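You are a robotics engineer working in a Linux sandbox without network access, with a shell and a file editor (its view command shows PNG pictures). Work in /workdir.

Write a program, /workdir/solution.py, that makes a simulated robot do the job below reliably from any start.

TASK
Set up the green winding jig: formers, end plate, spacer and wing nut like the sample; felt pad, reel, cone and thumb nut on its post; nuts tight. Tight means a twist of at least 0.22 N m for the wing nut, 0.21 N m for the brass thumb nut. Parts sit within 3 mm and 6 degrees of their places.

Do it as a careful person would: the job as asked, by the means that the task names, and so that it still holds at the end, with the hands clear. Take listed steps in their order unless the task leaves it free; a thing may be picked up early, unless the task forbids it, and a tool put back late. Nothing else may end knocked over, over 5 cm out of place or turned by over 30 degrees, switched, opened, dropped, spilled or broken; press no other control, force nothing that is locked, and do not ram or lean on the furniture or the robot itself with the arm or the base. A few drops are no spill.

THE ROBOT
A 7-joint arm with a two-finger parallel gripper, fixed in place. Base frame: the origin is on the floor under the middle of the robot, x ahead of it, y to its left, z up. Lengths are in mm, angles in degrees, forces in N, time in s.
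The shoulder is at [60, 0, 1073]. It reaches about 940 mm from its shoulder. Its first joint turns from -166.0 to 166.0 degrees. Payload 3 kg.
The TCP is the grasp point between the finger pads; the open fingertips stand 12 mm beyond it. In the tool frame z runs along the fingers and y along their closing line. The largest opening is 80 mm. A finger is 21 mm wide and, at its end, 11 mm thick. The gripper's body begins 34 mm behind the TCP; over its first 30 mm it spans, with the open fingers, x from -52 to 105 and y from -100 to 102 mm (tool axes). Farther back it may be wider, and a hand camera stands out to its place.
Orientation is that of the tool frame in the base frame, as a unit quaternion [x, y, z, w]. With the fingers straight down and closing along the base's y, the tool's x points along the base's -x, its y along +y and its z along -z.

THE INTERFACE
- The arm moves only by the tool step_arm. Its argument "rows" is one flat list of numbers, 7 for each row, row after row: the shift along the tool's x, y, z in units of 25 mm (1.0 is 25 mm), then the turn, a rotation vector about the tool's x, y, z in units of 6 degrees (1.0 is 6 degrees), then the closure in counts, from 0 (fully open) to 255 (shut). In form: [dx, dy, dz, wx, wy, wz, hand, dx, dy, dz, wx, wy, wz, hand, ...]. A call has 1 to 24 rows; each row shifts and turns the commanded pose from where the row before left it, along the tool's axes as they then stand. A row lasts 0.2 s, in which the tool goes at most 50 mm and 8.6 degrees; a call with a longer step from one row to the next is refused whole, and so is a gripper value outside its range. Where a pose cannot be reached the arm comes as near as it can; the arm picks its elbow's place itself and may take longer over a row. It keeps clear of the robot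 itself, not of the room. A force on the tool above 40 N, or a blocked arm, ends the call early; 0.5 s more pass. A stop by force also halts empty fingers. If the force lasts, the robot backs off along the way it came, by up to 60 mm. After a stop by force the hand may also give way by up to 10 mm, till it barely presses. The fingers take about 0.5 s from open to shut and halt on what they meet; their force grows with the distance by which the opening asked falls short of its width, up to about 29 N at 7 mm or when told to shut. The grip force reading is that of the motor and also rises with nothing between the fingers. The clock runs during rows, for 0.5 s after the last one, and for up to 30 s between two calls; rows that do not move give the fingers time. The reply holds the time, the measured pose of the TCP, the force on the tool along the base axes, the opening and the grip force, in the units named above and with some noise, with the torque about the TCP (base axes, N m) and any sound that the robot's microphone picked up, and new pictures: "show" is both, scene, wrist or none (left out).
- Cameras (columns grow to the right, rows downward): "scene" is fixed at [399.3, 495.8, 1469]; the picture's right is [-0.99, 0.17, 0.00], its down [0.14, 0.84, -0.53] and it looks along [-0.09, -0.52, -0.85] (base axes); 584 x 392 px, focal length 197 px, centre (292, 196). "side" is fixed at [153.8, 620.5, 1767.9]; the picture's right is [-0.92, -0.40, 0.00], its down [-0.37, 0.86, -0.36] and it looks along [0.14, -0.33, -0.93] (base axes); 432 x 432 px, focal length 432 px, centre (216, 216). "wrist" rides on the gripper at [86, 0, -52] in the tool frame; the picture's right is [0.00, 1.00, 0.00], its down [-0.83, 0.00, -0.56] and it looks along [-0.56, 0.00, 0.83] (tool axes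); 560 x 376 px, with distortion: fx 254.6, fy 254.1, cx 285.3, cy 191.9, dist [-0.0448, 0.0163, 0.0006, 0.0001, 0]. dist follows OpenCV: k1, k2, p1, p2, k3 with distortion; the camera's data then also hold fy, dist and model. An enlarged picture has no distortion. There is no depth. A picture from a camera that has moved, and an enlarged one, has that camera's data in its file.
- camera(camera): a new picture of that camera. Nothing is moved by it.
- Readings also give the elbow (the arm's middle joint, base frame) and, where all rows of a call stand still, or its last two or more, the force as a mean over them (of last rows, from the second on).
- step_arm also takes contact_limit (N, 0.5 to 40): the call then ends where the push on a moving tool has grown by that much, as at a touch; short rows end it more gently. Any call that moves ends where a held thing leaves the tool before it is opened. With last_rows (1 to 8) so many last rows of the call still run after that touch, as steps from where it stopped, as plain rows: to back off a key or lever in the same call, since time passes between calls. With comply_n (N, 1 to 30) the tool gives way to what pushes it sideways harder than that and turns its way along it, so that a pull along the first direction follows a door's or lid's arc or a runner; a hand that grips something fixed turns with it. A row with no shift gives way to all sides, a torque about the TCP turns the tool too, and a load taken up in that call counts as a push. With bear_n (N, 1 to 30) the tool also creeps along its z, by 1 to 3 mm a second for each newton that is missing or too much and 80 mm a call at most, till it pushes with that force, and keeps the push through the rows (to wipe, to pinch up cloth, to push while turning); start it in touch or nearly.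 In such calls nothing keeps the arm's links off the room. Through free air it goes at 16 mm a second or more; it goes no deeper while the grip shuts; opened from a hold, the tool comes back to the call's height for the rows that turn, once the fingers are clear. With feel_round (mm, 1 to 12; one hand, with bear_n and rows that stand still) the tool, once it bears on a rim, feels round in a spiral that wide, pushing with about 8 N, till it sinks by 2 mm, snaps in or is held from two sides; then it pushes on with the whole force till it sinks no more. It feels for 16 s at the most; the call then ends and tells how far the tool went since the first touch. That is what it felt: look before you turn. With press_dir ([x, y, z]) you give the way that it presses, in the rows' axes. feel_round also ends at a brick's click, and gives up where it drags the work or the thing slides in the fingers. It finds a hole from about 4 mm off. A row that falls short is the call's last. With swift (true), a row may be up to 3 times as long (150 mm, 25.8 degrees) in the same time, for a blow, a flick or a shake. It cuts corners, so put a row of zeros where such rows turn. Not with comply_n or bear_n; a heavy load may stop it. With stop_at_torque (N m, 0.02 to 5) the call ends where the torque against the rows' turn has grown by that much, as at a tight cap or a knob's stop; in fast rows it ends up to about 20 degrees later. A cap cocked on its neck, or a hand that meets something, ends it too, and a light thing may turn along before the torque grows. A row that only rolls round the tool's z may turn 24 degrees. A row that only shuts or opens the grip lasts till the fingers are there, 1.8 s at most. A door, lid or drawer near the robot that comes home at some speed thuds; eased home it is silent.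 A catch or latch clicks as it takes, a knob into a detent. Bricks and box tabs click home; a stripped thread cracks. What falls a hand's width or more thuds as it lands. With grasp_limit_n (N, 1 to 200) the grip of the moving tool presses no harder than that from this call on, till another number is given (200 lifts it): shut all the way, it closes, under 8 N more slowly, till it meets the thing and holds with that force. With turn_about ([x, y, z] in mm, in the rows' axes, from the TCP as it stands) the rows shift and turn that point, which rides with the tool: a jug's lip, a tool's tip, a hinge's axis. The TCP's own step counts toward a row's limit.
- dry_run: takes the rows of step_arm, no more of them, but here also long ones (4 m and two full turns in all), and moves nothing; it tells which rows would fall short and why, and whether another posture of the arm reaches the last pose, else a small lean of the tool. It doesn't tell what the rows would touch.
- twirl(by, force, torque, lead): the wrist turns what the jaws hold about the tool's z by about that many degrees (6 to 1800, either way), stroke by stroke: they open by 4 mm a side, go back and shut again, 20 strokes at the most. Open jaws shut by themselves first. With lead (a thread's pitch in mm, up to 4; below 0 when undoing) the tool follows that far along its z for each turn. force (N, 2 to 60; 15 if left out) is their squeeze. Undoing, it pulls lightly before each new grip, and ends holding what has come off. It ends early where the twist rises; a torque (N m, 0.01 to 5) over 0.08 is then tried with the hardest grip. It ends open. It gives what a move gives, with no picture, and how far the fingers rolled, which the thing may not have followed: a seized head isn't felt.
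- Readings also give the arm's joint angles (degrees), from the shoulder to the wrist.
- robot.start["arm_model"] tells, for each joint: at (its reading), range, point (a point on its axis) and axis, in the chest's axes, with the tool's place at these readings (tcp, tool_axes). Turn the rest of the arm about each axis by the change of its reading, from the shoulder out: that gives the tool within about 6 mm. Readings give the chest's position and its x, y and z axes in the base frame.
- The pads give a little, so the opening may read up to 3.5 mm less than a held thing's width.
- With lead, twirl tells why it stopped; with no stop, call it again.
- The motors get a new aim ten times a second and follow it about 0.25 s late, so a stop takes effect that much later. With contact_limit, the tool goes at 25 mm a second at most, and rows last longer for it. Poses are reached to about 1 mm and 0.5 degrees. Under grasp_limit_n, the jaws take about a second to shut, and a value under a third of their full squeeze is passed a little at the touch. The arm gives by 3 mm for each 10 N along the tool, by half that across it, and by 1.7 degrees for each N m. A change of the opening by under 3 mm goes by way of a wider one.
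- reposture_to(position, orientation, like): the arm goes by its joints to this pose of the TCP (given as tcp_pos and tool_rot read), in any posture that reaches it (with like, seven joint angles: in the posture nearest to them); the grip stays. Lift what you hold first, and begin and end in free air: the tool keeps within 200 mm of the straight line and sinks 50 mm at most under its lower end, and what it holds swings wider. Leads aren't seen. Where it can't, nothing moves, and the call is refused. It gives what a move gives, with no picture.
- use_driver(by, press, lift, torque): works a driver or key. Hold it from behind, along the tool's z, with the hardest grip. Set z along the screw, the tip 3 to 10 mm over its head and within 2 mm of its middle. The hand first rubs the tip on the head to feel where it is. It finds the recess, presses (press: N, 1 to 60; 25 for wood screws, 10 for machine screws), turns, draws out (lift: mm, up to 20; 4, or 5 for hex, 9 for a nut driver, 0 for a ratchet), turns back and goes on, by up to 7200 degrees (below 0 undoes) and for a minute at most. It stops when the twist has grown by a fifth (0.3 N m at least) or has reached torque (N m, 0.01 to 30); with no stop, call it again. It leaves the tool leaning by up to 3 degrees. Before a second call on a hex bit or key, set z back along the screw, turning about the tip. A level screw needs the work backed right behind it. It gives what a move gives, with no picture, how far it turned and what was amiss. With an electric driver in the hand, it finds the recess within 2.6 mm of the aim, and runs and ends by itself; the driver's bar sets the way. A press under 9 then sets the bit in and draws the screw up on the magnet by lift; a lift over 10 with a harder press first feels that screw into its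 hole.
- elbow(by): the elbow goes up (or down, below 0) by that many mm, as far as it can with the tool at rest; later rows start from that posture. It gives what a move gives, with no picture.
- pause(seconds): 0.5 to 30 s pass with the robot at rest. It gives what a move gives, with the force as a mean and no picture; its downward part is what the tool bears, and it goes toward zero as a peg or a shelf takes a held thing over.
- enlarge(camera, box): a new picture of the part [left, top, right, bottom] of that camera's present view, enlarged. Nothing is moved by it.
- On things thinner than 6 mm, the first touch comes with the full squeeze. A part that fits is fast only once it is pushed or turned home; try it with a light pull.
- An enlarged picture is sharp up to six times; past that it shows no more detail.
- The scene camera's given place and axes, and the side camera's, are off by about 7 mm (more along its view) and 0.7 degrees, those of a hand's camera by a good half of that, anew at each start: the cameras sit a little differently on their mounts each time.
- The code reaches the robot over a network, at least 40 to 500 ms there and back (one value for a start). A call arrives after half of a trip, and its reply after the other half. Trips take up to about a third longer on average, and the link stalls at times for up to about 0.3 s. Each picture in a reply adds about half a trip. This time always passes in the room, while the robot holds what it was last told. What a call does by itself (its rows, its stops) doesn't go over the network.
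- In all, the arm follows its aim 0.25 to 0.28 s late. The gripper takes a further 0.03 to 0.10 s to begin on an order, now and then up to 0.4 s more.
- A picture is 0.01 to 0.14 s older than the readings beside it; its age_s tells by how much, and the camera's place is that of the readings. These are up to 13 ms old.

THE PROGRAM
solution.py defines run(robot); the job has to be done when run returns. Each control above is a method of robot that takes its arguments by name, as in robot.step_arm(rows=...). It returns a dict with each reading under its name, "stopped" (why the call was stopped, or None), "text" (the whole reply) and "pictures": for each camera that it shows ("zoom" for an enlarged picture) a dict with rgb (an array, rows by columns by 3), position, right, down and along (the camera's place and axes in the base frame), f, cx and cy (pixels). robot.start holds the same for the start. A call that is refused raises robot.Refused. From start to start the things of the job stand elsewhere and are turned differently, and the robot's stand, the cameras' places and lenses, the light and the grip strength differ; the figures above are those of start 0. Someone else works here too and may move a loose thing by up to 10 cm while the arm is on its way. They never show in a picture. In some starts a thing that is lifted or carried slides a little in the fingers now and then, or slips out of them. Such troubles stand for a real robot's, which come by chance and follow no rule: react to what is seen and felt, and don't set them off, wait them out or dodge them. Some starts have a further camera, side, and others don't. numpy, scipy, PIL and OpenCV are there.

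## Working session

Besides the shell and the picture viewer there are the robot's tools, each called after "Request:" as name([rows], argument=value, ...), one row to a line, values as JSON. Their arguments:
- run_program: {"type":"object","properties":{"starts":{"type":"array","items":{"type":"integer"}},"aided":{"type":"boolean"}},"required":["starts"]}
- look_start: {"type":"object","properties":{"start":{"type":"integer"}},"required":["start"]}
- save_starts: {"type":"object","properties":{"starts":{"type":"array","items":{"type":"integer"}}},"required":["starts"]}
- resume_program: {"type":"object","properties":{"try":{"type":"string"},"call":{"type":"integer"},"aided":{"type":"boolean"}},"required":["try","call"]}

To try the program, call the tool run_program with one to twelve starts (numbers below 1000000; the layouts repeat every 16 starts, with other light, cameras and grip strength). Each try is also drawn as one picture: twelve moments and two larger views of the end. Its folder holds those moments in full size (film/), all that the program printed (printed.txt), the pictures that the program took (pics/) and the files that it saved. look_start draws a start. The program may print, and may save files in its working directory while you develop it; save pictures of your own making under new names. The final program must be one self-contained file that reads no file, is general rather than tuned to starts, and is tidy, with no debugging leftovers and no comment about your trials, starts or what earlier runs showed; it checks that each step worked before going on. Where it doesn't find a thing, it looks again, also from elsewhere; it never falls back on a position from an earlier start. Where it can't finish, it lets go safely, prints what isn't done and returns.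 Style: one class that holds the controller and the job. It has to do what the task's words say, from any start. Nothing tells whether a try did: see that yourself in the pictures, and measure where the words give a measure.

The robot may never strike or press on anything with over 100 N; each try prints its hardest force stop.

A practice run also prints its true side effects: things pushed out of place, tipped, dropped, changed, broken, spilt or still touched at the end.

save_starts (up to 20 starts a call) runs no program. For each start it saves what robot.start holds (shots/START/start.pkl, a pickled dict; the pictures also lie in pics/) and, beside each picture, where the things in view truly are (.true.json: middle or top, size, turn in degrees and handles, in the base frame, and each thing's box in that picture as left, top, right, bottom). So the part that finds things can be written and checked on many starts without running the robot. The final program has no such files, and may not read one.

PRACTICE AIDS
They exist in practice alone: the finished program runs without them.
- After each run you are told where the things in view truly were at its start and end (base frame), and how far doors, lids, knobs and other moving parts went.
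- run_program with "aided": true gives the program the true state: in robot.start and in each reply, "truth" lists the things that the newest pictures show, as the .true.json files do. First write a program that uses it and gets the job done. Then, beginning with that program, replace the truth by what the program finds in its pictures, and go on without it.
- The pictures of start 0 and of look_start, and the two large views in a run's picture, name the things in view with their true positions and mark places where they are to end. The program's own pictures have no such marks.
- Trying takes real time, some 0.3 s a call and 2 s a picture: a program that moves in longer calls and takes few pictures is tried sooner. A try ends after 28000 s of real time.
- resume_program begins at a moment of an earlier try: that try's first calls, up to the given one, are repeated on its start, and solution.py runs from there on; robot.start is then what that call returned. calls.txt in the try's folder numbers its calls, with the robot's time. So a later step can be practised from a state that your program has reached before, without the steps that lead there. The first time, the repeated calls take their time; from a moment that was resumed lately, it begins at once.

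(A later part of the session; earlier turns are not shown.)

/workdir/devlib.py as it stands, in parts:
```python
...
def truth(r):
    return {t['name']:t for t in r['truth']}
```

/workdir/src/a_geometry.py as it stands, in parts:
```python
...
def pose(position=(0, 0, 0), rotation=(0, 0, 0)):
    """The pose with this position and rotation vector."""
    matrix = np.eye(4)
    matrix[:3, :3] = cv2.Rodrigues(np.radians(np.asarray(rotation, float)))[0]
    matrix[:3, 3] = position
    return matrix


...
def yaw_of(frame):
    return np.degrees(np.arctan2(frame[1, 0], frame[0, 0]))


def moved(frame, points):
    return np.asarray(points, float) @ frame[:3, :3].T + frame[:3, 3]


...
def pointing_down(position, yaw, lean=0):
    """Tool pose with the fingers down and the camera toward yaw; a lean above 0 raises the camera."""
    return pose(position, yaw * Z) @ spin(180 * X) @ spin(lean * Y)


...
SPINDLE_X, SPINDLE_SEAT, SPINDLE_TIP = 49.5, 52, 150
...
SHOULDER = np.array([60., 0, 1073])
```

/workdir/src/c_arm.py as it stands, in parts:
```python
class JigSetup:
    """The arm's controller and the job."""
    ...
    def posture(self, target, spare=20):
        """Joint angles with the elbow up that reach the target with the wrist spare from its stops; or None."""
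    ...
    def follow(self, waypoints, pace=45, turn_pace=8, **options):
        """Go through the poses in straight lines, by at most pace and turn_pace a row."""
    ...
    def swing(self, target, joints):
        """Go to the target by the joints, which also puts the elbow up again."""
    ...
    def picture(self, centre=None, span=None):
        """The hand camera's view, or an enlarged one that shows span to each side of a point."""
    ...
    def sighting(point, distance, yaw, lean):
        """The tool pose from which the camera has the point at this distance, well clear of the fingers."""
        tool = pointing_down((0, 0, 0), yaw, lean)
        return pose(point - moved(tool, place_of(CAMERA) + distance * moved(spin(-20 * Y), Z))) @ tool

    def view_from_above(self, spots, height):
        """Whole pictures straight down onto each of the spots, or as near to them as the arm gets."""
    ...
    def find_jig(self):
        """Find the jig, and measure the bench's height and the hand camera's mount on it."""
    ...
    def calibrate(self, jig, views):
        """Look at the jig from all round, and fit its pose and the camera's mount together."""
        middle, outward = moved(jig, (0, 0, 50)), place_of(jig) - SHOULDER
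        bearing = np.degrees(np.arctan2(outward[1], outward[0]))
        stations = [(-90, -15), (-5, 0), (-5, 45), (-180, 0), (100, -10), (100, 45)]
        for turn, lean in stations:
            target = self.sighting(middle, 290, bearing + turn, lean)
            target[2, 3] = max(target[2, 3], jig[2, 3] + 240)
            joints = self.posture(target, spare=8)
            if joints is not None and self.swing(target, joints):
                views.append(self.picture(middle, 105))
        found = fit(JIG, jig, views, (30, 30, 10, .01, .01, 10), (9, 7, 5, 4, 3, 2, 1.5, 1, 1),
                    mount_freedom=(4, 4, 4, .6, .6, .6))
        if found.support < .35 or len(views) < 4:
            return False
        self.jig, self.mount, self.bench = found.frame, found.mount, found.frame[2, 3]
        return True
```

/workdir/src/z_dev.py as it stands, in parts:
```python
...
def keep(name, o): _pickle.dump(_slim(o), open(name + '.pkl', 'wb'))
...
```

```bash
cd /workdir; cut -c1-230 runs/021_start13/log.txt runs/021_start2/log.txt
```

```text
 > run  
   > find_jig  
     = spot_jig  <306.6 389.4 760.0 y135.8 t0.0>
     > view_from_above [[306.6, 389.4, 760.0]] 380 
       #1 repo 0  t4 <252.8 423.4 1062.0 y-32.3 t19.9> F [-0.2, 0.4, -0.9] Tz -0.02 w 79.8 0.0 q [68, -11, 4, 132, -21, 65, -66]  
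     < view_from_above [view1] cpu 0.1 real 4
     = spot_jig  <299.2 392.2 760.0 y135.0 t0.0>
     = sweep  [<299.2 392.2 760.0 y135.0 t0.0>]
     = fit [view1] {frame=<299.2 392.3 762.9 y135.0 t0.4> mount=<0.0 0.0 0.0 y0.0 t0.0> support=0.83 evidence=731.09}
     > calibrate <299.2 392.3 762.9 y135.0 t0.0> [view1] 
       #3 repo 0  t6 <358.6 355.6 1022.4 y-31.1 t15.1> F [-0.1, 0.1, 0.2] Tz 0.01 w 79.8 0.0 q [46, -9, 0, 136, 17, 58, -113]  
       #5 repo 0  t9 <307.1 403.2 1033.4 y53.9 t0.1> F [0.1, -0.5, -0.2] Tz -0.02 w 79.8 0.0 q [54, -10, 4, 136, 1, 54, -176]  
       #7 repo 0  t14 <292.4 380.7 1033.8 y-121.2 t0.2> F [-0.1, -0.4, -0.1] Tz 0.01 w 79.8 0.1 q [57, -15, 2, 141, 0, 54, 0]  
       #9 repo 0  t17 <251.6 411.3 1027.9 y158.6 t10.2> F [-1.1, -0.2, 0.3] Tz 0.0 w 79.8 0.0 q [68, -13, 0, 140, -13, 54, 97]  
       #11 repo 0  t20 <435.7 338.6 1003.6 y158.6 t44.9> F [-0.3, 0.5, -0.2] Tz 0.01 w 79.8 0.0 q [29, 14, 0, 113, 33, 86, 39]  
       = fit [view1 view2 view3 view4 view5 view6] {frame=<301.7 391.4 759.5 y134.7 t0.0> mount=<-2.1 -4.8 1.4 y0.4 t0.3> support=0.78 evidence=707.46}
     < calibrate True cpu 1.1 real 17
   < find_jig True cpu 1.6 real 17
   > view_from_above [[12.4, 499.1, 759.5] [140.4, 625.7, 759.4] [268.3, 752.2, 759.4] [392.1, 627.1, 759.4] [264.1, 500.5, 759.5] [136.2, 373.9, 759.5] [260.0, 248.8, 759.5] ..18] 330 
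     #13 repo 0  t24 <-50.9 493.2 1010.7 y5.5 t20.0> F [-0.1, -0.4, -0.3] Tz -0.02 w 79.8 0.0 q [82, 0, 27, 128, -23, 59, -64]  
     #15 repo 0  t26 <78.0 633.6 1011.0 y-7.4 t20.1> F [-0.4, 0.3, 0.8] Tz 0.0 w 79.8 0.0 q [95, 20, -2, 101, -21, 64, -69]  
     #17 repo 0  t28 <201.9 748.9 1011.7 y-15.3 t20.1> F [-1.1, -0.4, 0.1] Tz 0.02 w 79.8 0.2 q [84, 48, 0, 55, -20, 80, -77]  
     #19 repo 0  t30 <336.7 656.6 1011.6 y-28.0 t20.2> F [-0.3, -0.2, 0.1] Tz 0.03 w 79.8 0.0 q [73, 35, -1, 78, -20, 72, -73]  
     #21 repo 0  t32 <205.7 523.7 1011.1 y-22.0 t19.9> F [-0.4, -0.6, -0.4] Tz 0.04 w 79.8 0.0 q [76, 5, 4, 121, -23, 60, -65]  
     #23 repo 0  t34 <73.9 386.2 1011.8 y-11.6 t20.2> F [0.0, 0.7, 0.3] Tz -0.02 w 79.8 0.1 q [92, -20, 3, 149, -22, 59, -61]  
     #25 repo 0  t36 <224.2 303.9 1011.0 y-38.7 t20.0> F [-0.9, -0.9, 0.8] Tz 0.03 w 79.8 0.0 q [69, -28, 1, 156, -21, 61, -59]  
     #27 repo 0  t38 <340.8 417.1 1011.4 y-41.1 t20.0> F [0.8, 0.4, -0.2] Tz 0.02 w 79.8 0.0 q [64, -1, -2, 129, -23, 59, -64]  
     #29 repo 0  t40 <469.6 544.1 1010.8 y-42.5 t20.2> F [0.1, 0.6, -0.6] Tz 0.02 w 79.8 0.0 q [60, 29, -3, 88, -20, 69, -72]  
     #31 repo 0  t41 <605.7 429.2 1011.1 y-57.0 t20.0> F [-0.4, -0.1, 0.3] Tz 0.01 w 79.8 0.0 q [44, 31, -1, 84, -20, 70, -72]  
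     #33 repo 0  t44 <481.1 305.3 1010.8 y-60.7 t19.8> F [0.4, -0.5, 0.2] Tz -0.02 w 79.8 0.1 q [42, 2, -1, 126, -23, 59, -65]  
     #35 repo 0  t46 <361.7 182.4 1011.4 y-69.0 t19.8> F [-0.2, 0.5, -0.7] Tz 0.01 w 79.8 0.1 q [41, -27, -1, 154, -22, 60, -59]  
     #37 repo 0  t48 <507.8 62.3 1011.6 y-89.9 t19.9> F [-0.6, -0.1, 0.0] Tz 0.01 w 79.8 0.1 q [18, -9, -3, 138, -24, 58, -62]  
     #39 repo 0  t50 <621.8 186.5 1011.1 y-77.9 t20.0> F [-0.4, -0.8, -0.2] Tz 0.02 w 79.8 0.1 q [22, 13, 2, 111, -23, 62, -67]  
     #41 repo 0  t53 <741.8 311.0 1011.0 y-70.3 t20.0> F [0.3, 0.6, 0.6] Tz 0.01 w 79.8 0.0 q [28, 44, 1, 62, -21, 79, -75]  
     #43 repo 0  t54 <802.0 176.0 1011.4 y-81.3 t19.6> F [0.2, 0.0, 0.5] Tz 0.02 w 79.8 0.0 q [19, 48, -2, 55, -18, 80, -77]  
     #45 repo 0  t56 <759.6 62.3 1011.5 y-89.9 t20.0> F [0.3, -0.1, 0.4] Tz -0.01 w 79.8 0.1 q [11, 33, -2, 81, -20, 70, -73]  
     #47 repo 0  t59 <645.3 -64.1 1010.9 y-102.3 t20.0> F [0.1, 0.2, -0.2] Tz 0.0 w 79.8 0.1 q [2, 13, -4, 111, -21, 62, -68]  
   < view_from_above [view7 view8 view9 view10 view11 view12 view13 ..18] cpu 1.4 real 61
 < run None cpu 3.0 real 61
 END real 61 cpu 4
 > run  
   > find_jig  
     = spot_jig  <685.5 66.0 760.0 y90.0 t0.0>
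     > view_from_above [[685.5, 66.0, 760.0]] 380 
       #1 repo 0  t2 <678.9 129.3 1061.7 y-84.0 t20.2> F [-0.6, 0.6, -0.1] Tz 0.01 w 80.0 0.1 q [15, 17, 3, 97, -22, 71, -70]  
     < view_from_above [view1] cpu 0.1 real 3
     = spot_jig  <693.0 60.0 760.0 y90.0 t0.0>
     = sweep  [<693.0 60.0 760.0 y90.0 t0.0>]
     = fit [view1] {frame=<693.9 61.1 770.8 y89.9 t0.8> mount=<0.0 0.0 0.0 y0.0 t0.0> support=0.82 evidence=708.96}
     > calibrate <693.9 61.1 770.8 y89.9 t0.0> [view1] 
       #3 repo 0  t5 <700.6 -8.3 1030.3 y-84.2 t15.2> F [-0.1, 0.4, -1.1] Tz 0.02 w 80.0 0.0 q [-8, 19, 4, 99, 15, 65, -107]  
       #5 repo 0  t7 <707.0 60.7 1041.5 y0.5 t0.2> F [0.8, 0.4, -0.2] Tz 0.02 w 80.0 0.0 q [2, 19, 4, 97, -1, 64, -174]  
       #7 repo 0  t10 <546.7 60.1 1010.9 y0.5 t45.2> F [0.0, 1.1, -0.9] Tz 0.02 w 80.0 0.1 q [-11, -9, 26, 160, 26, -18, -192]  
       #9 repo 0  t16 <680.2 59.5 1041.1 y-174.4 t0.2> F [-0.1, -0.4, 0.3] Tz 0.0 w 80.0 0.0 q [6, 14, -1, 104, 0, 61, 0]  
       #11 repo 0  t19 <680.4 110.0 1036.2 y105.6 t10.0> F [0.3, -0.1, 1.1] Tz 0.04 w 80.0 0.0 q [13, 16, -1, 104, -11, 61, 92]  
       #13 repo 0  t22 <733.0 -80.1 1010.6 y105.8 t45.0> F [0.1, 0.2, -0.2] Tz 0.04 w 80.0 0.2 q [-19, 44, 2, 66, 35, 97, 53]  
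       = fit [view1 view2 view3 view4 view5 view6 view7] {frame=<691.1 62.6 759.9 y90.2 t0.0> mount=<-2.4 1.1 10.4 y-0.1 t0.9> support=0.73 evidence=616.09}
     < calibrate True cpu 1.4 real 18
   < find_jig True cpu 1.7 real 19
   > view_from_above [[559.9, 342.0, 759.9] [739.9, 342.8, 759.9] [919.9, 343.5, 760.0] [920.7, 167.5, 760.0] [740.7, 166.8, 759.9] [560.7, 166.0, 759.9] [561.4, -10.0, 759.9] ..18] 330 
     #15 repo 0  t27 <524.5 394.2 1011.8 y-55.6 t20.1> F [-0.6, 0.3, -0.7] Tz 0.02 w 80.0 0.1 q [43, 16, 3, 107, -23, 64, -67]  
     #17 repo 0  t29 <710.1 397.9 1011.7 y-63.0 t19.7> F [0.5, 0.3, 0.4] Tz 0.0 w 80.0 0.1 q [36, 48, 0, 55, -20, 80, -77]  
     #19 repo 0  t31 <794.7 206.0 1011.3 y-79.0 t19.7> F [-0.3, -0.8, 0.6] Tz 0.03 w 80.0 0.1 q [21, 49, 0, 54, -20, 81, -77]  
     #21 repo 0  t34 <540.3 225.8 1011.5 y-71.9 t20.1> F [0.4, 0.2, 0.0] Tz -0.01 w 80.0 0.1 q [26, 4, 5, 123, -23, 60, -64]  
     #23 repo 0  t36 <562.9 52.8 1011.6 y-91.2 t19.7> F [-0.1, 0.3, -0.5] Tz 0.01 w 80.0 0.2 q [16, 0, -4, 128, -23, 59, -64]  
     #25 repo 0  t38 <742.4 53.6 1012.0 y-90.8 t19.8> F [0.6, -1.3, 0.7] Tz -0.02 w 80.0 0.1 q [10, 29, -1, 87, -20, 69, -72]  
     #27 repo 0  t40 <816.9 -98.0 1011.5 y-102.1 t20.0> F [0.8, -1.1, 0.1] Tz 0.03 w 80.0 0.1 q [-1, 49, -2, 54, -18, 81, -77]  
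     #29 repo 0  t43 <583.7 -126.8 1011.3 y-110.3 t20.1> F [0.1, 1.4, -0.3] Tz -0.01 w 80.0 0.0 q [-4, 5, -4, 122, -23, 60, -65]  
     #31 repo 0  t45 <599.3 -311.5 1011.0 y-125.6 t20.1> F [0.4, -0.1, -0.1] Tz 0.01 w 80.0 0.0 q [-23, 18, -2, 103, -21, 64, -69]  
     #33 repo 0  t47 <761.2 -299.7 1012.4 y-118.0 t20.1> F [-0.2, 0.5, 0.3] Tz 0.0 w 80.0 0.0 q [-18, 48, 0, 55, -20, 81, -76]  
     #35 repo 0  t49 <695.9 -420.6 1011.1 y-128.1 t20.1> F [-0.7, -0.5, 0.9] Tz -0.01 w 80.0 0.1 q [-27, 48, -3, 55, -18, 80, -77]  
     #37 repo 0  t50 <609.3 -495.1 1011.6 y-136.8 t19.8> F [-0.1, -0.4, 0.7] Tz -0.03 w 80.0 0.1 q [-36, 41, -2, 67, -19, 76, -76]  
   < view_from_above [view8 view9 view10 view11 view12 view13 view14 ..12] cpu 0.9 real 50
 < run None cpu 2.7 real 50
 END real 50 cpu 4
```

```bash
cd /workdir/src; sed -i 's/mount_freedom=(4, 4, 4, .6, .6, .6)/mount_freedom=(4, 4, 8, .6, .6, .6)/' c_arm.py; cat > d_tmp.py <<'E'
    def run(self):
        if not self.find_jig(): print('no jig'); return
        spots = [moved(self.jig, (x, y, 0)) for i, x in enumerate(np.linspace(280, -600, 6)) for y in (130, -50, -230)[::(-1) ** i]]
        views = self.view_from_above(spots, 330)
        data = dict(views=views, jig=self.jig, mount=self.mount, close={}, pins=[])
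        tip = moved(self.jig, (SPINDLE_X, 0, SPINDLE_TIP))
        for turn in (90, 180, 270):
            t = pointing_down(tip + 45 * Z, yaw_of(self.jig) + turn); j = self.posture(t, 5)
            if j is not None and self.swing(pose(45 * Z) @ t, j):
                self.follow([t]); data['pins'].append(self.picture(tip - 50 * Z, 75)); self.follow([pose(45 * Z) @ t])
        for name in ('black cone', 'brass thumb nut', 'wing nut', 'aluminium spacer'):
            p = np.array(self.robot.truth[name]['centre']); o = p - SHOULDER; b = np.degrees(np.arctan2(o[1], o[0]))
            data['close'][name] = []
            for turn, lean in ((-90, 45), (-90, -8), (0, 40), (0, 25), (-170, 0)):
                t = self.sighting(p, 300, b + turn, lean); t[2, 3] = max(t[2, 3], self.bench + 235); j = self.posture(t, 5)
                if len(data['close'][name]) < 3 and j is not None and self.swing(t, j): data['close'][name].append(self.picture(p, 45))
        data['truth'] = self.robot.truth
        keep('survey', data)


def run(robot):
    JigSetup(robot).run()
E
cd ..; cat src/a_geometry.py src/b_pictures.py src/c_arm.py src/d_tmp.py src/z_dev.py > solution.py
```

```text
(no output)
```

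Request:
run_program(starts=[0,1,2,3,4,5,6,7], aided=true)

```text
start 0: the program ran to its end; ended at 117 s after 84 calls; force stops 0; side effects: none; picture: runs/022_start0/film.png
truly, at the start (base frame, mm): largest former middle [484.0, 265.0, 767.0], turned -32.0 degrees; large former middle [326.0, 416.0, 767.0], turned 106.0 degrees; small former middle [557.0, 146.0, 767.0], turned -103.0 degrees; smallest former middle [395.0, 324.0, 767.0], turned -39.0 degrees; end plate middle [372.0, 531.0, 765.0], turned -139.0 degrees; aluminium spacer middle [472.0, 511.0, 768.0], turned -56.0 degrees; red felt pad middle [550.0, 366.0, 764.0], turned -57.0 degrees; copper reel middle [602.0, 320.0, 782.0], turned -45.0 degrees; black cone middle [243.0, 615.0, 770.0], turned -157.0 degrees; wing nut middle [447.0, 445.0, 768.0], turned 58.0 degrees; brass thumb nut middle [230.0, 446.0, 773.0], turned 8.0 degrees
truly, at the end (base frame, mm): largest former middle [484.0, 265.0, 767.0], turned -32.0 degrees; large former middle [326.0, 416.0, 767.0], turned 106.0 degrees; small former middle [557.0, 146.0, 767.0], turned -103.0 degrees; smallest former middle [395.0, 324.0, 767.0], turned -39.0 degrees; end plate middle [372.0, 531.0, 765.0], turned -139.0 degrees; aluminium spacer middle [472.0, 511.0, 768.0], turned -56.0 degrees; red felt pad middle [550.0, 366.0, 764.0], turned -57.0 degrees; copper reel middle [602.0, 320.0, 782.0], turned -45.0 degrees; black cone middle [243.0, 615.0, 770.0], turned -157.0 degrees; wing nut middle [447.0, 445.0, 768.0], turned 58.0 degrees; brass thumb nut middle [230.0, 446.0, 773.0], turned 8.0 degrees; oil can middle [704.0, 364.0, 853.0], turned 155.0 degrees; plastic tub middle [502.0, 700.0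, 803.0], turned 135.0 degrees; rewound fan stator middle [707.0, 566.0, 837.0], turned -155.0 degrees; rewound fan bottom cover middle [707.0, 566.0, 778.0], turned -155.0 degrees

start 1: the program ran to its end; ended at 116 s after 82 calls; force stops 0; side effects: none; picture: runs/022_start1/film.png
truly, at the start (base frame, mm): largest former middle [677.0, 255.0, 767.0], turned 21.0 degrees; large former middle [523.0, 203.0, 767.0], turned 152.0 degrees; small former middle [863.0, 11.0, 767.0], turned -29.0 degrees; smallest former middle [643.0, 92.0, 767.0], turned -144.0 degrees; end plate middle [561.0, 391.0, 765.0], turned 55.0 degrees; aluminium spacer middle [715.0, 36.0, 768.0], turned -93.0 degrees; red felt pad middle [774.0, -64.0, 764.0], turned -4.0 degrees; copper reel middle [729.0, 142.0, 782.0], turned -55.0 degrees; black cone middle [489.0, 461.0, 768.0], turned 13.0 degrees; wing nut middle [555.0, 306.0, 768.0], turned 103.0 degrees; brass thumb nut middle [408.0, 540.0, 767.0], turned 96.0 degrees
truly, at the end (base frame, mm): largest former middle [677.0, 255.0, 767.0], turned 21.0 degrees; large former middle [523.0, 203.0, 767.0], turned 152.0 degrees; small former middle [863.0, 11.0, 767.0], turned -29.0 degrees; smallest former middle [643.0, 92.0, 767.0], turned -144.0 degrees; end plate middle [561.0, 391.0, 765.0], turned 55.0 degrees; aluminium spacer middle [715.0, 36.0, 768.0], turned -93.0 degrees; red felt pad middle [774.0, -64.0, 764.0], turned -4.0 degrees; copper reel middle [729.0, 142.0, 782.0], turned -55.0 degrees; black cone middle [489.0, 461.0, 768.0], turned 13.0 degrees; wing nut middle [555.0, 306.0, 768.0], turned 103.0 degrees; brass thumb nut middle [408.0, 540.0, 767.0], turned 96.0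 degrees; oil can middle [916.0, 152.0, 853.0], turned 155.0 degrees

start 2: the program ran to its end; ended at 106 s after 74 calls; force stops 0; side effects: none; picture: runs/022_start2/film.png
truly, at the start (base frame, mm): largest former middle [701.0, -307.0, 767.0], turned -93.0 degrees; large former middle [825.0, -70.0, 767.0], turned -59.0 degrees; small former middle [692.0, -468.0, 767.0], turned 180.0 degrees; smallest former middle [689.0, -166.0, 767.0], turned 83.0 degrees; end plate middle [807.0, 101.0, 765.0], turned -162.0 degrees; aluminium spacer middle [697.0, -98.0, 768.0], turned 125.0 degrees; red felt pad middle [773.0, -495.0, 764.0], turned -141.0 degrees; copper reel middle [792.0, -415.0, 782.0], turned -82.0 degrees; black cone middle [844.0, 62.0, 773.0], turned 53.0 degrees; wing nut middle [799.0, -221.0, 768.0], turned 49.0 degrees; brass thumb nut middle [768.0, 186.0, 767.0], turned -114.0 degrees
truly, at the end (base frame, mm): largest former middle [701.0, -307.0, 767.0], turned -93.0 degrees; large former middle [825.0, -70.0, 767.0], turned -59.0 degrees; small former middle [692.0, -468.0, 767.0], turned 180.0 degrees; smallest former middle [689.0, -166.0, 767.0], turned 83.0 degrees; end plate middle [807.0, 101.0, 765.0], turned -162.0 degrees; aluminium spacer middle [697.0, -98.0, 768.0], turned 125.0 degrees; red felt pad middle [773.0, -495.0, 764.0], turned -141.0 degrees; copper reel middle [792.0, -415.0, 782.0], turned -82.0 degrees; black cone middle [844.0, 62.0, 773.0], turned 53.0 degrees; wing nut middle [799.0, -221.0, 768.0], turned 49.0 degrees; brass thumb nut middle [768.0, 186.0, 767.0], turned -114.0 degrees; cone holder middle [690.0, 220.0, 768.0], turned 0.0 degrees

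start 3: the program ran to its end; ended at 122 s after 78 calls; force stops 0; side effects: none; picture: runs/022_start3/film.png
truly, at the start (base frame, mm): largest former middle [727.0, 157.0, 767.0], turned -50.0 degrees; large former middle [581.0, 302.0, 767.0], turned -44.0 degrees; small former middle [806.0, 57.0, 767.0], turned 125.0 degrees; smallest former middle [687.0, 251.0, 767.0], turned -31.0 degrees; end plate middle [646.0, 437.0, 765.0], turned 63.0 degrees; aluminium spacer middle [742.0, 352.0, 768.0], turned -94.0 degrees; red felt pad middle [797.0, 231.0, 764.0], turned -55.0 degrees; copper reel middle [871.0, 158.0, 782.0], turned -55.0 degrees; black cone middle [315.0, 477.0, 768.0], turned -154.0 degrees; wing nut middle [541.0, 499.0, 768.0], turned 135.0 degrees; brass thumb nut middle [560.0, 390.0, 767.0], turned -43.0 degrees
truly, at the end (base frame, mm): largest former middle [727.0, 157.0, 767.0], turned -50.0 degrees; large former middle [581.0, 302.0, 767.0], turned -44.0 degrees; small former middle [806.0, 57.0, 767.0], turned 125.0 degrees; smallest former middle [687.0, 251.0, 767.0], turned -31.0 degrees; end plate middle [646.0, 437.0, 765.0], turned 63.0 degrees; aluminium spacer middle [742.0, 352.0, 768.0], turned -94.0 degrees; red felt pad middle [797.0, 231.0, 764.0], turned -55.0 degrees; copper reel middle [871.0, 158.0, 782.0], turned -55.0 degrees; black cone middle [315.0, 477.0, 768.0], turned -154.0 degrees; wing nut middle [541.0, 499.0, 768.0], turned 135.0 degrees; brass thumb nut middle [560.0, 390.0, 767.0], turned -43.0 degrees; oil can middle [951.0, 258.0, 853.0], turned 155.0 degrees; plastic tub middle [750.0, 594.0, 803.0], turned 135.0 degrees; rewound fan stator middle [955.0, 460.0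, 837.0], turned -155.0 degrees; rewound fan bottom cover middle [955.0, 460.0, 778.0], turned -155.0 degrees

start 4: the program ran to its end; ended at 125 s after 82 calls; force stops 0; side effects: none; picture: runs/022_start4/film.png
truly, at the start (base frame, mm): largest former middle [301.0, 535.0, 767.0], turned 57.0 degrees; large former middle [200.0, 454.0, 767.0], turned -116.0 degrees; small former middle [366.0, 240.0, 767.0], turned -55.0 degrees; smallest former middle [287.0, 330.0, 767.0], turned -54.0 degrees; end plate middle [394.0, 429.0, 765.0], turned -46.0 degrees; aluminium spacer middle [122.0, 390.0, 768.0], turned 160.0 degrees; red felt pad middle [486.0, 261.0, 764.0], turned 5.0 degrees; copper reel middle [455.0, 152.0, 782.0], turned 114.0 degrees; black cone middle [43.0, 686.0, 768.0], turned 64.0 degrees; wing nut middle [215.0, 609.0, 768.0], turned 125.0 degrees; brass thumb nut middle [149.0, 479.0, 775.0], turned -114.0 degrees; oil can middle [562.0, 364.0, 853.0], turned 155.0 degrees
truly, at the end (base frame, mm): largest former middle [301.0, 535.0, 767.0], turned 57.0 degrees; large former middle [200.0, 454.0, 767.0], turned -116.0 degrees; small former middle [366.0, 240.0, 767.0], turned -55.0 degrees; smallest former middle [287.0, 330.0, 767.0], turned -54.0 degrees; end plate middle [394.0, 429.0, 765.0], turned -46.0 degrees; aluminium spacer middle [122.0, 390.0, 768.0], turned 160.0 degrees; red felt pad middle [486.0, 261.0, 764.0], turned 5.0 degrees; copper reel middle [455.0, 152.0, 782.0], turned 114.0 degrees; black cone middle [43.0, 686.0, 768.0], turned 64.0 degrees; wing nut middle [215.0, 609.0, 768.0], turned 125.0 degrees; brass thumb nut middle [149.0, 479.0, 775.0], turned -114.0 degrees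; cone holder middle [-57.0, 679.0, 768.0], turned 45.0 degrees

start 5: the program ran to its end; ended at 121 s after 84 calls; force stops 0; side effects: none; picture: runs/022_start5/film.png
truly, at the start (base frame, mm): largest former middle [580.0, 119.0, 767.0], turned -44.0 degrees; large former middle [381.0, 220.0, 767.0], turned -84.0 degrees; small former middle [628.0, -7.0, 767.0], turned -16.0 degrees; smallest former middle [487.0, 154.0, 767.0], turned -51.0 degrees; end plate middle [548.0, 325.0, 765.0], turned 67.0 degrees; aluminium spacer middle [390.0, 440.0, 768.0], turned -66.0 degrees; red felt pad middle [745.0, 35.0, 764.0], turned -80.0 degrees; copper reel middle [620.0, 237.0, 782.0], turned -132.0 degrees; black cone middle [330.0, 491.0, 768.0], turned -37.0 degrees; wing nut middle [381.0, 528.0, 768.0], turned 49.0 degrees; brass thumb nut middle [460.0, 366.0, 767.0], turned 74.0 degrees
truly, at the end (base frame, mm): largest former middle [580.0, 119.0, 767.0], turned -44.0 degrees; large former middle [381.0, 220.0, 767.0], turned -84.0 degrees; small former middle [628.0, -7.0, 767.0], turned -16.0 degrees; smallest former middle [487.0, 154.0, 767.0], turned -51.0 degrees; end plate middle [548.0, 325.0, 765.0], turned 67.0 degrees; aluminium spacer middle [390.0, 440.0, 768.0], turned -66.0 degrees; red felt pad middle [745.0, 35.0, 764.0], turned -80.0 degrees; copper reel middle [620.0, 237.0, 782.0], turned -132.0 degrees; black cone middle [330.0, 491.0, 768.0], turned -37.0 degrees; wing nut middle [381.0, 528.0, 768.0], turned 49.0 degrees; brass thumb nut middle [460.0, 366.0, 767.0], turned 74.0 degrees; cone holder middle [191.0, 502.0, 768.0], turned 45.0 degrees; sample former set middle [159.0, 605.0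, 823.0], turned -45.0 degrees; parts tray middle [424.0, 636.0, 772.0], turned 135.0 degrees; plastic tub middle [608.0, 523.0, 803.0], turned 135.0 degrees

start 6: the program ran to its end; ended at 121 s after 84 calls; force stops 0; side effects: none; picture: runs/022_start6/film.png
truly, at the start (base frame, mm): largest former middle [586.0, 184.0, 767.0], turned -48.0 degrees; large former middle [408.0, 293.0, 767.0], turned -41.0 degrees; small former middle [660.0, 94.0, 767.0], turned 170.0 degrees; smallest former middle [553.0, 299.0, 767.0], turned -34.0 degrees; end plate middle [507.0, 374.0, 765.0], turned 116.0 degrees; aluminium spacer middle [493.0, 214.0, 768.0], turned 109.0 degrees; red felt pad middle [659.0, 256.0, 764.0], turned -46.0 degrees; copper reel middle [709.0, 214.0, 782.0], turned -45.0 degrees; black cone middle [396.0, 520.0, 768.0], turned -62.0 degrees; wing nut middle [454.0, 477.0, 768.0], turned -158.0 degrees; brass thumb nut middle [330.0, 533.0, 767.0], turned 27.0 degrees
truly, at the end (base frame, mm): largest former middle [586.0, 184.0, 767.0], turned -48.0 degrees; large former middle [408.0, 293.0, 767.0], turned -41.0 degrees; small former middle [660.0, 94.0, 767.0], turned 170.0 degrees; smallest former middle [553.0, 299.0, 767.0], turned -34.0 degrees; end plate middle [507.0, 374.0, 765.0], turned 116.0 degrees; aluminium spacer middle [493.0, 214.0, 768.0], turned 109.0 degrees; red felt pad middle [659.0, 256.0, 764.0], turned -46.0 degrees; copper reel middle [709.0, 214.0, 782.0], turned -45.0 degrees; black cone middle [396.0, 520.0, 768.0], turned -62.0 degrees; wing nut middle [454.0, 477.0, 768.0], turned -158.0 degrees; brass thumb nut middle [330.0, 533.0, 767.0], turned 27.0 degrees;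 oil can middle [810.0, 258.0, 853.0], turned 155.0 degrees

start 7: the program ran to its end; ended at 112 s after 82 calls; force stops 0; side effects: none; picture: runs/022_start7/film.png
truly, at the start (base frame, mm): largest former middle [181.0, -638.0, 767.0], turned -128.0 degrees; large former middle [367.0, -426.0, 767.0], turned -96.0 degrees; small former middle [98.0, -708.0, 767.0], turned 70.0 degrees; smallest former middle [237.0, -538.0, 767.0], turned 132.0 degrees; end plate middle [553.0, -447.0, 765.0], turned 57.0 degrees; aluminium spacer middle [288.0, -613.0, 768.0], turned 13.0 degrees; red felt pad middle [392.0, -631.0, 764.0], turned -63.0 degrees; copper reel middle [202.0, -770.0, 782.0], turned -140.0 degrees; black cone middle [447.0, -526.0, 768.0], turned 74.0 degrees; wing nut middle [337.0, -678.0, 768.0], turned -3.0 degrees; brass thumb nut middle [571.0, -363.0, 767.0], turned 144.0 degrees; cone holder middle [608.0, -226.0, 768.0], turned -45.0 degrees; sample former set middle [711.0, -195.0, 823.0], turned -135.0 degrees
truly, at the end (base frame, mm): largest former middle [181.0, -638.0, 767.0], turned -128.0 degrees; large former middle [367.0, -426.0, 767.0], turned -96.0 degrees; small former middle [98.0, -708.0, 767.0], turned 70.0 degrees; smallest former middle [237.0, -538.0, 767.0], turned 132.0 degrees; end plate middle [553.0, -447.0, 765.0], turned 57.0 degrees; aluminium spacer middle [288.0, -613.0, 768.0], turned 13.0 degrees; red felt pad middle [392.0, -631.0, 764.0], turned -63.0 degrees; copper reel middle [202.0, -770.0, 782.0], turned -140.0 degrees; black cone middle [447.0, -526.0, 768.0], turned 74.0 degrees; wing nut middle [337.0, -678.0, 768.0], turned -3.0 degrees; brass thumb nut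 middle [571.0, -363.0, 767.0], turned 144.0 degrees; oil can middle [293.0, -845.0, 853.0], turned 65.0 degrees
```

```bash
cd /workdir; grep -h "END\|REFUSED\|Error\|stopped" runs/022_*/log.txt; for d in runs/022_*; do echo $d; grep "= fit" $d/log.txt | cut -c1-200 | sed 's/\[view.*\] //'; done
```

```text
 END real 105 cpu 6
 END real 108 cpu 6
 END real 99 cpu 6
 END real 106 cpu 6
 END real 111 cpu 6
 END real 109 cpu 6
 END real 110 cpu 6
 END real 103 cpu 6
runs/022_start0
     = fit {frame=<195.4 567.4 759.5 y134.9 t0.2> mount=<0.0 0.0 0.0 y0.0 t0.0> support=0.83 evidence=722.92}
       = fit {frame=<196.6 566.8 759.9 y134.9 t0.0> mount=<-0.5 -0.9 -2.0 y0.0 t0.1> support=0.76 evidence=719.36}
runs/022_start1
     = fit {frame=<405.1 354.1 768.1 y134.9 t0.3> mount=<0.0 0.0 0.0 y0.0 t0.0> support=0.83 evidence=717.20}
       = fit {frame=<408.9 356.1 759.7 y134.9 t0.0> mount=<-3.8 -2.7 7.3 y0.0 t0.1> support=0.70 evidence=545.51}
runs/022_start2
     = fit {frame=<693.9 61.1 770.8 y89.9 t0.8> mount=<0.0 0.0 0.0 y0.0 t0.0> support=0.82 evidence=708.96}
       = fit {frame=<691.1 62.6 760.2 y90.1 t0.0> mount=<-2.3 1.2 10.2 y-0.0 t0.9> support=0.73 evidence=613.56}
runs/022_start3
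     = fit {frame=<446.6 464.7 765.2 y135.3 t0.6> mount=<0.0 0.0 0.0 y0.0 t0.0> support=0.81 evidence=726.56}
       = fit {frame=<444.3 461.0 760.0 y135.2 t0.0> mount=<1.0 -2.0 4.3 y0.2 t0.5> support=0.75 evidence=662.80}
runs/022_start4
     = fit {frame=<57.0 571.3 762.5 y134.7 t0.1> mount=<0.0 0.0 0.0 y0.0 t0.0> support=0.82 evidence=723.74}
       = fit {frame=<55.7 567.4 760.3 y135.5 t0.0> mount=<2.4 0.8 1.2 y-0.7 t0.4> support=0.72 evidence=632.47}
runs/022_start5
     = fit {frame=<302.6 390.9 763.3 y135.1 t0.2> mount=<0.0 0.0 0.0 y0.0 t0.0> support=0.83 evidence=707.61}
       = fit {frame=<302.5 391.5 759.4 y134.7 t0.0> mount=<0.9 -0.8 2.9 y0.4 t0.3> support=0.75 evidence=659.57}
runs/022_start6
     = fit {frame=<303.8 463.1 758.9 y134.7 t0.2> mount=<0.0 0.0 0.0 y0.0 t0.0> support=0.82 evidence=714.59}
       = fit {frame=<301.2 461.5 759.8 y134.7 t0.0> mount=<2.0 0.3 -1.2 y-0.1 t0.3> support=0.73 evidence=648.20}
runs/022_start7
     = fit {frame=<497.6 -334.3 759.4 y44.4 t0.2> mount=<0.0 0.0 0.0 y0.0 t0.0> support=0.81 evidence=701.86}
       = fit {frame=<496.0 -337.2 759.6 y44.4 t0.0> mount=<1.2 -3.6 -2.9 y-0.1 t0.3> support=0.74 evidence=625.05}
```

```bash
cd /workdir && ls && ls runs | tail -30 && wc -l src/* && cat src/a_geometry.py
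```

```text
__pycache__
arm.py
devlib.py
fitlib.py
jigfit.py
jigfit2.py
mont.py
partfit.py
pics
runs
shots
solution.py
src
start0
tmp
002_start1
003_start1
004_start1
005_start2
005_start4
006_start13
007_start13
008_start13
009_start13
010_start6
011_start29
012_start29
013_start29
014_start29
015_start29
016_start29
017_start29
018_start29
019_start29
020_start29
021_start13
021_start2
022_start0
022_start1
022_start2
022_start3
022_start4
022_start5
022_start6
022_start7
  201 src/a_geometry.py
  190 src/b_pictures.py
  182 src/c_arm.py
   22 src/d_tmp.py
   66 src/z_dev.py
  661 total
"""Set up the green winding jig.

The hand camera finds the jig and the parts by fitting solid models to the edges in its pictures.
Lengths are in mm, angles in degrees, forces in N and twists in N m; poses are 4 x 4 matrices.
"""
from itertools import product
from types import SimpleNamespace as Record

import cv2
import numpy as np
from numpy.linalg import inv, norm
from scipy import fft, ndimage
from scipy.spatial.transform import Rotation

X, Y, Z = np.eye(3)


# ---------------------------------------------------------------- poses

def pose(position=(0, 0, 0), rotation=(0, 0, 0)):
    """The pose with this position and rotation vector."""
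    matrix = np.eye(4)
    matrix[:3, :3] = cv2.Rodrigues(np.radians(np.asarray(rotation, float)))[0]
    matrix[:3, 3] = position
    return matrix


def spin(rotation):
    return pose(rotation=rotation)


def place_of(frame):
    return frame[:3, 3]


def rotation_of(frame):
    return np.degrees(Rotation.from_matrix(frame[:3, :3]).as_rotvec())


def yaw_of(frame):
    return np.degrees(np.arctan2(frame[1, 0], frame[0, 0]))


def moved(frame, points):
    return np.asarray(points, float) @ frame[:3, :3].T + frame[:3, 3]


def unit(vectors):
    return vectors / (norm(vectors, axis=-1, keepdims=True) + 1e-12)


def angle(a, b):
    return np.degrees(np.arctan2(norm(np.cross(a, b)), np.dot(a, b)))


def wrapped(degrees, period=360):
    return (degrees + period / 2) % period - period / 2


def pointing_down(position, yaw, lean=0):
    """Tool pose with the fingers down and the camera toward yaw; a lean above 0 raises the camera."""
    return pose(position, yaw * Z) @ spin(180 * X) @ spin(lean * Y)


# ---------------------------------------------------------------- models

def oval(radius, z, half_length=None, centre=(0, 0)):
    """A level circle, or an oval with straight sides along x."""
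    t = (np.arange(32) + .5) * np.pi / 16
    stretch = 0 if half_length is None else half_length - radius
    x, y = radius / np.cos(np.pi / 32) * np.array([np.cos(t), np.sin(t)])
    return np.column_stack([x + stretch * np.sign(x) + centre[0], y + centre[1], 0 * t + z])


def oblong(x0, x1, y0, y1, z):
    return np.array([[x0, y0, z], [x1, y0, z], [x1, y1, z], [x0, y1, z]], float)


def disc(radius, z0, z1, half_length=None, centre=(0, 0)):
    return oval(radius, z0, half_length, centre), oval(radius, z1, half_length, centre)


def block(x0, x1, y0, y1, z0, z1):
    return oblong(x0, x1, y0, y1, z0), oblong(x0, x1, y0, y1, z1)


def model(solids, mouths=(), spacing=2.):
    """Edge samples and face planes of convex solids, each given by two rings of corners.

    A mouth is the rim of a hole, with the normal of the face that it lies in.
    """
    edges, planes = [], []
    for low, high in solids:
        middle = (low.mean(0) + high.mean(0)) / 2
        cap = unit(np.cross(low[1] - low[0], low[2] - low[1]))
        cap *= np.sign(cap @ (high[0] - low[0]))
        sides = unit(np.cross(np.roll(low, -1, 0) - low, high - low))
        sides *= np.sign(((low - middle) * sides).sum(1))[:, None]
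        normals = np.vstack([sides, -cap, cap])
        planes.append((normals, (normals * np.vstack([low, low[0], high[0]])).sum(1)))
        for i in range(len(low)):
            edges += [(low[i - 1], low[i], sides[i - 1], -cap), (high[i - 1], high[i], sides[i - 1], cap),
                      (low[i], high[i], sides[i - 1], sides[i])]
    edges += [(rim[i - 1], rim[i], normal, normal) for rim, normal in mouths for i in range(len(rim))]
    samples = []
    for start, end, left, right in edges:
        count = int(np.ceil(norm(end - start) / spacing))
        sharp = left is right or left @ right < .85
        samples += [[*start + (end - start) * (i + .5) / count, *(end - start) / count, *left, *right, sharp]
                    for i in range(count)]
    samples = np.array(samples)
    corners = np.vstack([np.vstack(solid) for solid in solids])
    middle = (corners.min(0) + corners.max(0)) / 2
    return Record(points=samples[:, :3], steps=samples[:, 3:6], left=samples[:, 6:9], right=samples[:, 9:12],
                  sharp=samples[:, 12] > 0, solids=solids, planes=planes, corners=corners, middle=middle,
                  radius=norm(corners - middle, axis=1).max(), height=corners[:, 2].max())


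def hidden(shape, points, eye, slack=.25):
    """Which points the shape hides from the eye (all in the shape's frame)."""
    behind = np.zeros(len(points), bool)
    for normals, offsets in shape.planes:
        depth = offsets - slack - points @ normals.T
        rate = (eye - points) @ normals.T
        crossing = depth / np.where(np.abs(rate) < 1e-9, 1e-9, rate)
        enters = np.where(rate <= -1e-9, crossing, 0).max(1)
        leaves = np.where(rate > -1e-9, crossing, 1).min(1)
        behind |= np.maximum(enters, 0) < np.minimum(leaves, 1)
    return behind


def outline(shape, frame, eye, screens=()):
    """The edge samples of a shape that show from the eye; screens are (shape, pose) in front of it."""
    own_eye = moved(inv(frame), eye)
    sight = own_eye - shape.points
    left, right = (sight * shape.left).sum(1) > 0, (sight * shape.right).sum(1) > 0
    shown = np.flatnonzero(np.where(shape.sharp, left | right, left != right))
    shown = shown[~hidden(shape, shape.points[shown], own_eye)]
    for screen, screen_frame in screens:
        into = inv(screen_frame)
        shown = shown[~hidden(screen, moved(into @ frame, shape.points[shown]), moved(into, eye))]
    return shape.points[shown], shape.steps[shown]


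def hand_model(opening):
    """The fingers, body, camera and wrist, in the tool frame."""
    solids = [(oblong(-32, 32, -102, 102, -100), oblong(-25, 25, -102, 102, -34)), block(-52, -30, -17, 17, -90, -44),
              block(30, 106, -18, 18, -100, -46), block(-52, 52, -52, 52, -220, -100)]
    for side in (-1, 1):
        def section(inner, outer, z):
            return oblong(-10.5, 10.5, side * (opening / 2 + inner), side * (opening / 2 + outer), z)
        solids += [(section(0, 12, -4), section(0, 11, 12)), (section(6, 26, -22), section(5, 14, -4)),
                   (section(6, 27, -34), section(6, 26, -22))]
    return model(solids, spacing=4)


def make_part(name, solids, hole, grip, width, face, colour, **more):
    """A part stands on z = 0. The pads take it at the height grip, across width; face is its top's height."""
    mouths = [(hole + face * Z, Z), (hole, -Z)]
    shape = model(solids, mouths, spacing=2.5 if width > 30 else 1.5)
    traits = dict(period=0, reversible=False, stack=shape.height, sink=0, lowest_tip=1.5)
    return Record(name=name, shape=shape, grip=grip, width=width, face=face, colour=colour, frame=None,
                  **{**traits, **more})


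def make_parts():
    """The parts for the spindle and for the post, each from the bottom up."""
    slot = oblong(-8.35, 8.35, -4.35, 4.35, 0)
    wing = np.array([[5.3, 0, 8.5], [13.5, 0, 17.5], [17.6, 0, 16.3], [18.4, 0, 11], [11.5, 0, 3.5], [8, 0, 2.5]])
    wings = [(wing * [side, 1, 1] - 1.7 * Y, wing * [side, 1, 1] + 1.7 * Y) for side in (-1, 1)]
    sizes = {'largest': (38, 58), 'large': (34, 53), 'small': (30, 48), 'smallest': (26, 43)}
    spindle = [make_part(f'{size} former', [disc(r, 0, 2, length), disc(r - 10, 2, 15, length - 10)], slot,
                         9.5, 2 * r - 20, 15, 'wood', period=180, lowest_tip=4) for size, (r, length) in sizes.items()]
    spindle += [
        make_part('end plate', [disc(23, 0, 10, 40)], slot, 5, 46, 10, 'brown', period=180, reversible=True),
        make_part('spacer', [disc(11, 0, 16)], oval(5.2, 0), 8, 22, 16, 'metal', reversible=True),
        make_part('wing nut', [disc(7.9, 0, 8.5), *wings], oval(4.7, 0), 4.5, 16, 8.5, 'metal', period=180)]
    post = [
        make_part('felt pad', [disc(22, 0, 8)], oval(4.5, 0), 4, 44, 8, 'red', reversible=True),
        make_part('reel', [disc(27, 0, 2.5), disc(23.7, 2.5, 41.5), disc(27, 41.5, 44)], oval(6.9, 0),
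                  42.5, 54, 44, 'white', reversible=True),
        make_part('cone', [(oval(5.25, 0), oval(6.75, 6)), disc(14, 6, 16)], oval(4.9, 0),
                  11, 28, 16, 'black', sink=6, lowest_tip=7),
        make_part('thumb nut', [disc(8.5, 0, 5), disc(14.6, 5, 14.3)], oval(4.9, 0), 10, 30, 14.3, 'brass',
                  lowest_tip=5.5)]
    return spindle, post


SPINDLE_X, SPINDLE_SEAT, SPINDLE_TIP = 49.5, 52, 150
POST_X, POST_SEAT, POST_TIP = -70.5, 20, 94.5
JIG = model([block(-106.6, 106.6, -54.4, 54.4, 0, 12), block(-15, 25, -15, 15, 12, 36),
             disc(28, 12, 44.5, centre=(SPINDLE_X, 0)), disc(35.7, 44.5, SPINDLE_SEAT, centre=(SPINDLE_X, 0)),
             block(SPINDLE_X - 3.75, SPINDLE_X + 3.75, -7.8, 7.8, SPINDLE_SEAT, 120.3),
             disc(3.8, 120.3, SPINDLE_TIP, centre=(SPINDLE_X, 0)),
             disc(23.8, 12, POST_SEAT, centre=(POST_X, 0)), disc(3.9, POST_SEAT, POST_TIP, centre=(POST_X, 0)),
             *[disc(5.2, 12, 14, centre=(x, y)) for x in (-97.4, 97.4) for y in (-44.9, 44.9)]], spacing=4)
USUAL_BENCH = 760
CAMERA = pose((86, 0, -52), -34.2 * Y) @ spin(90 * Z)
SHOULDER = np.array([60., 0, 1073])
```

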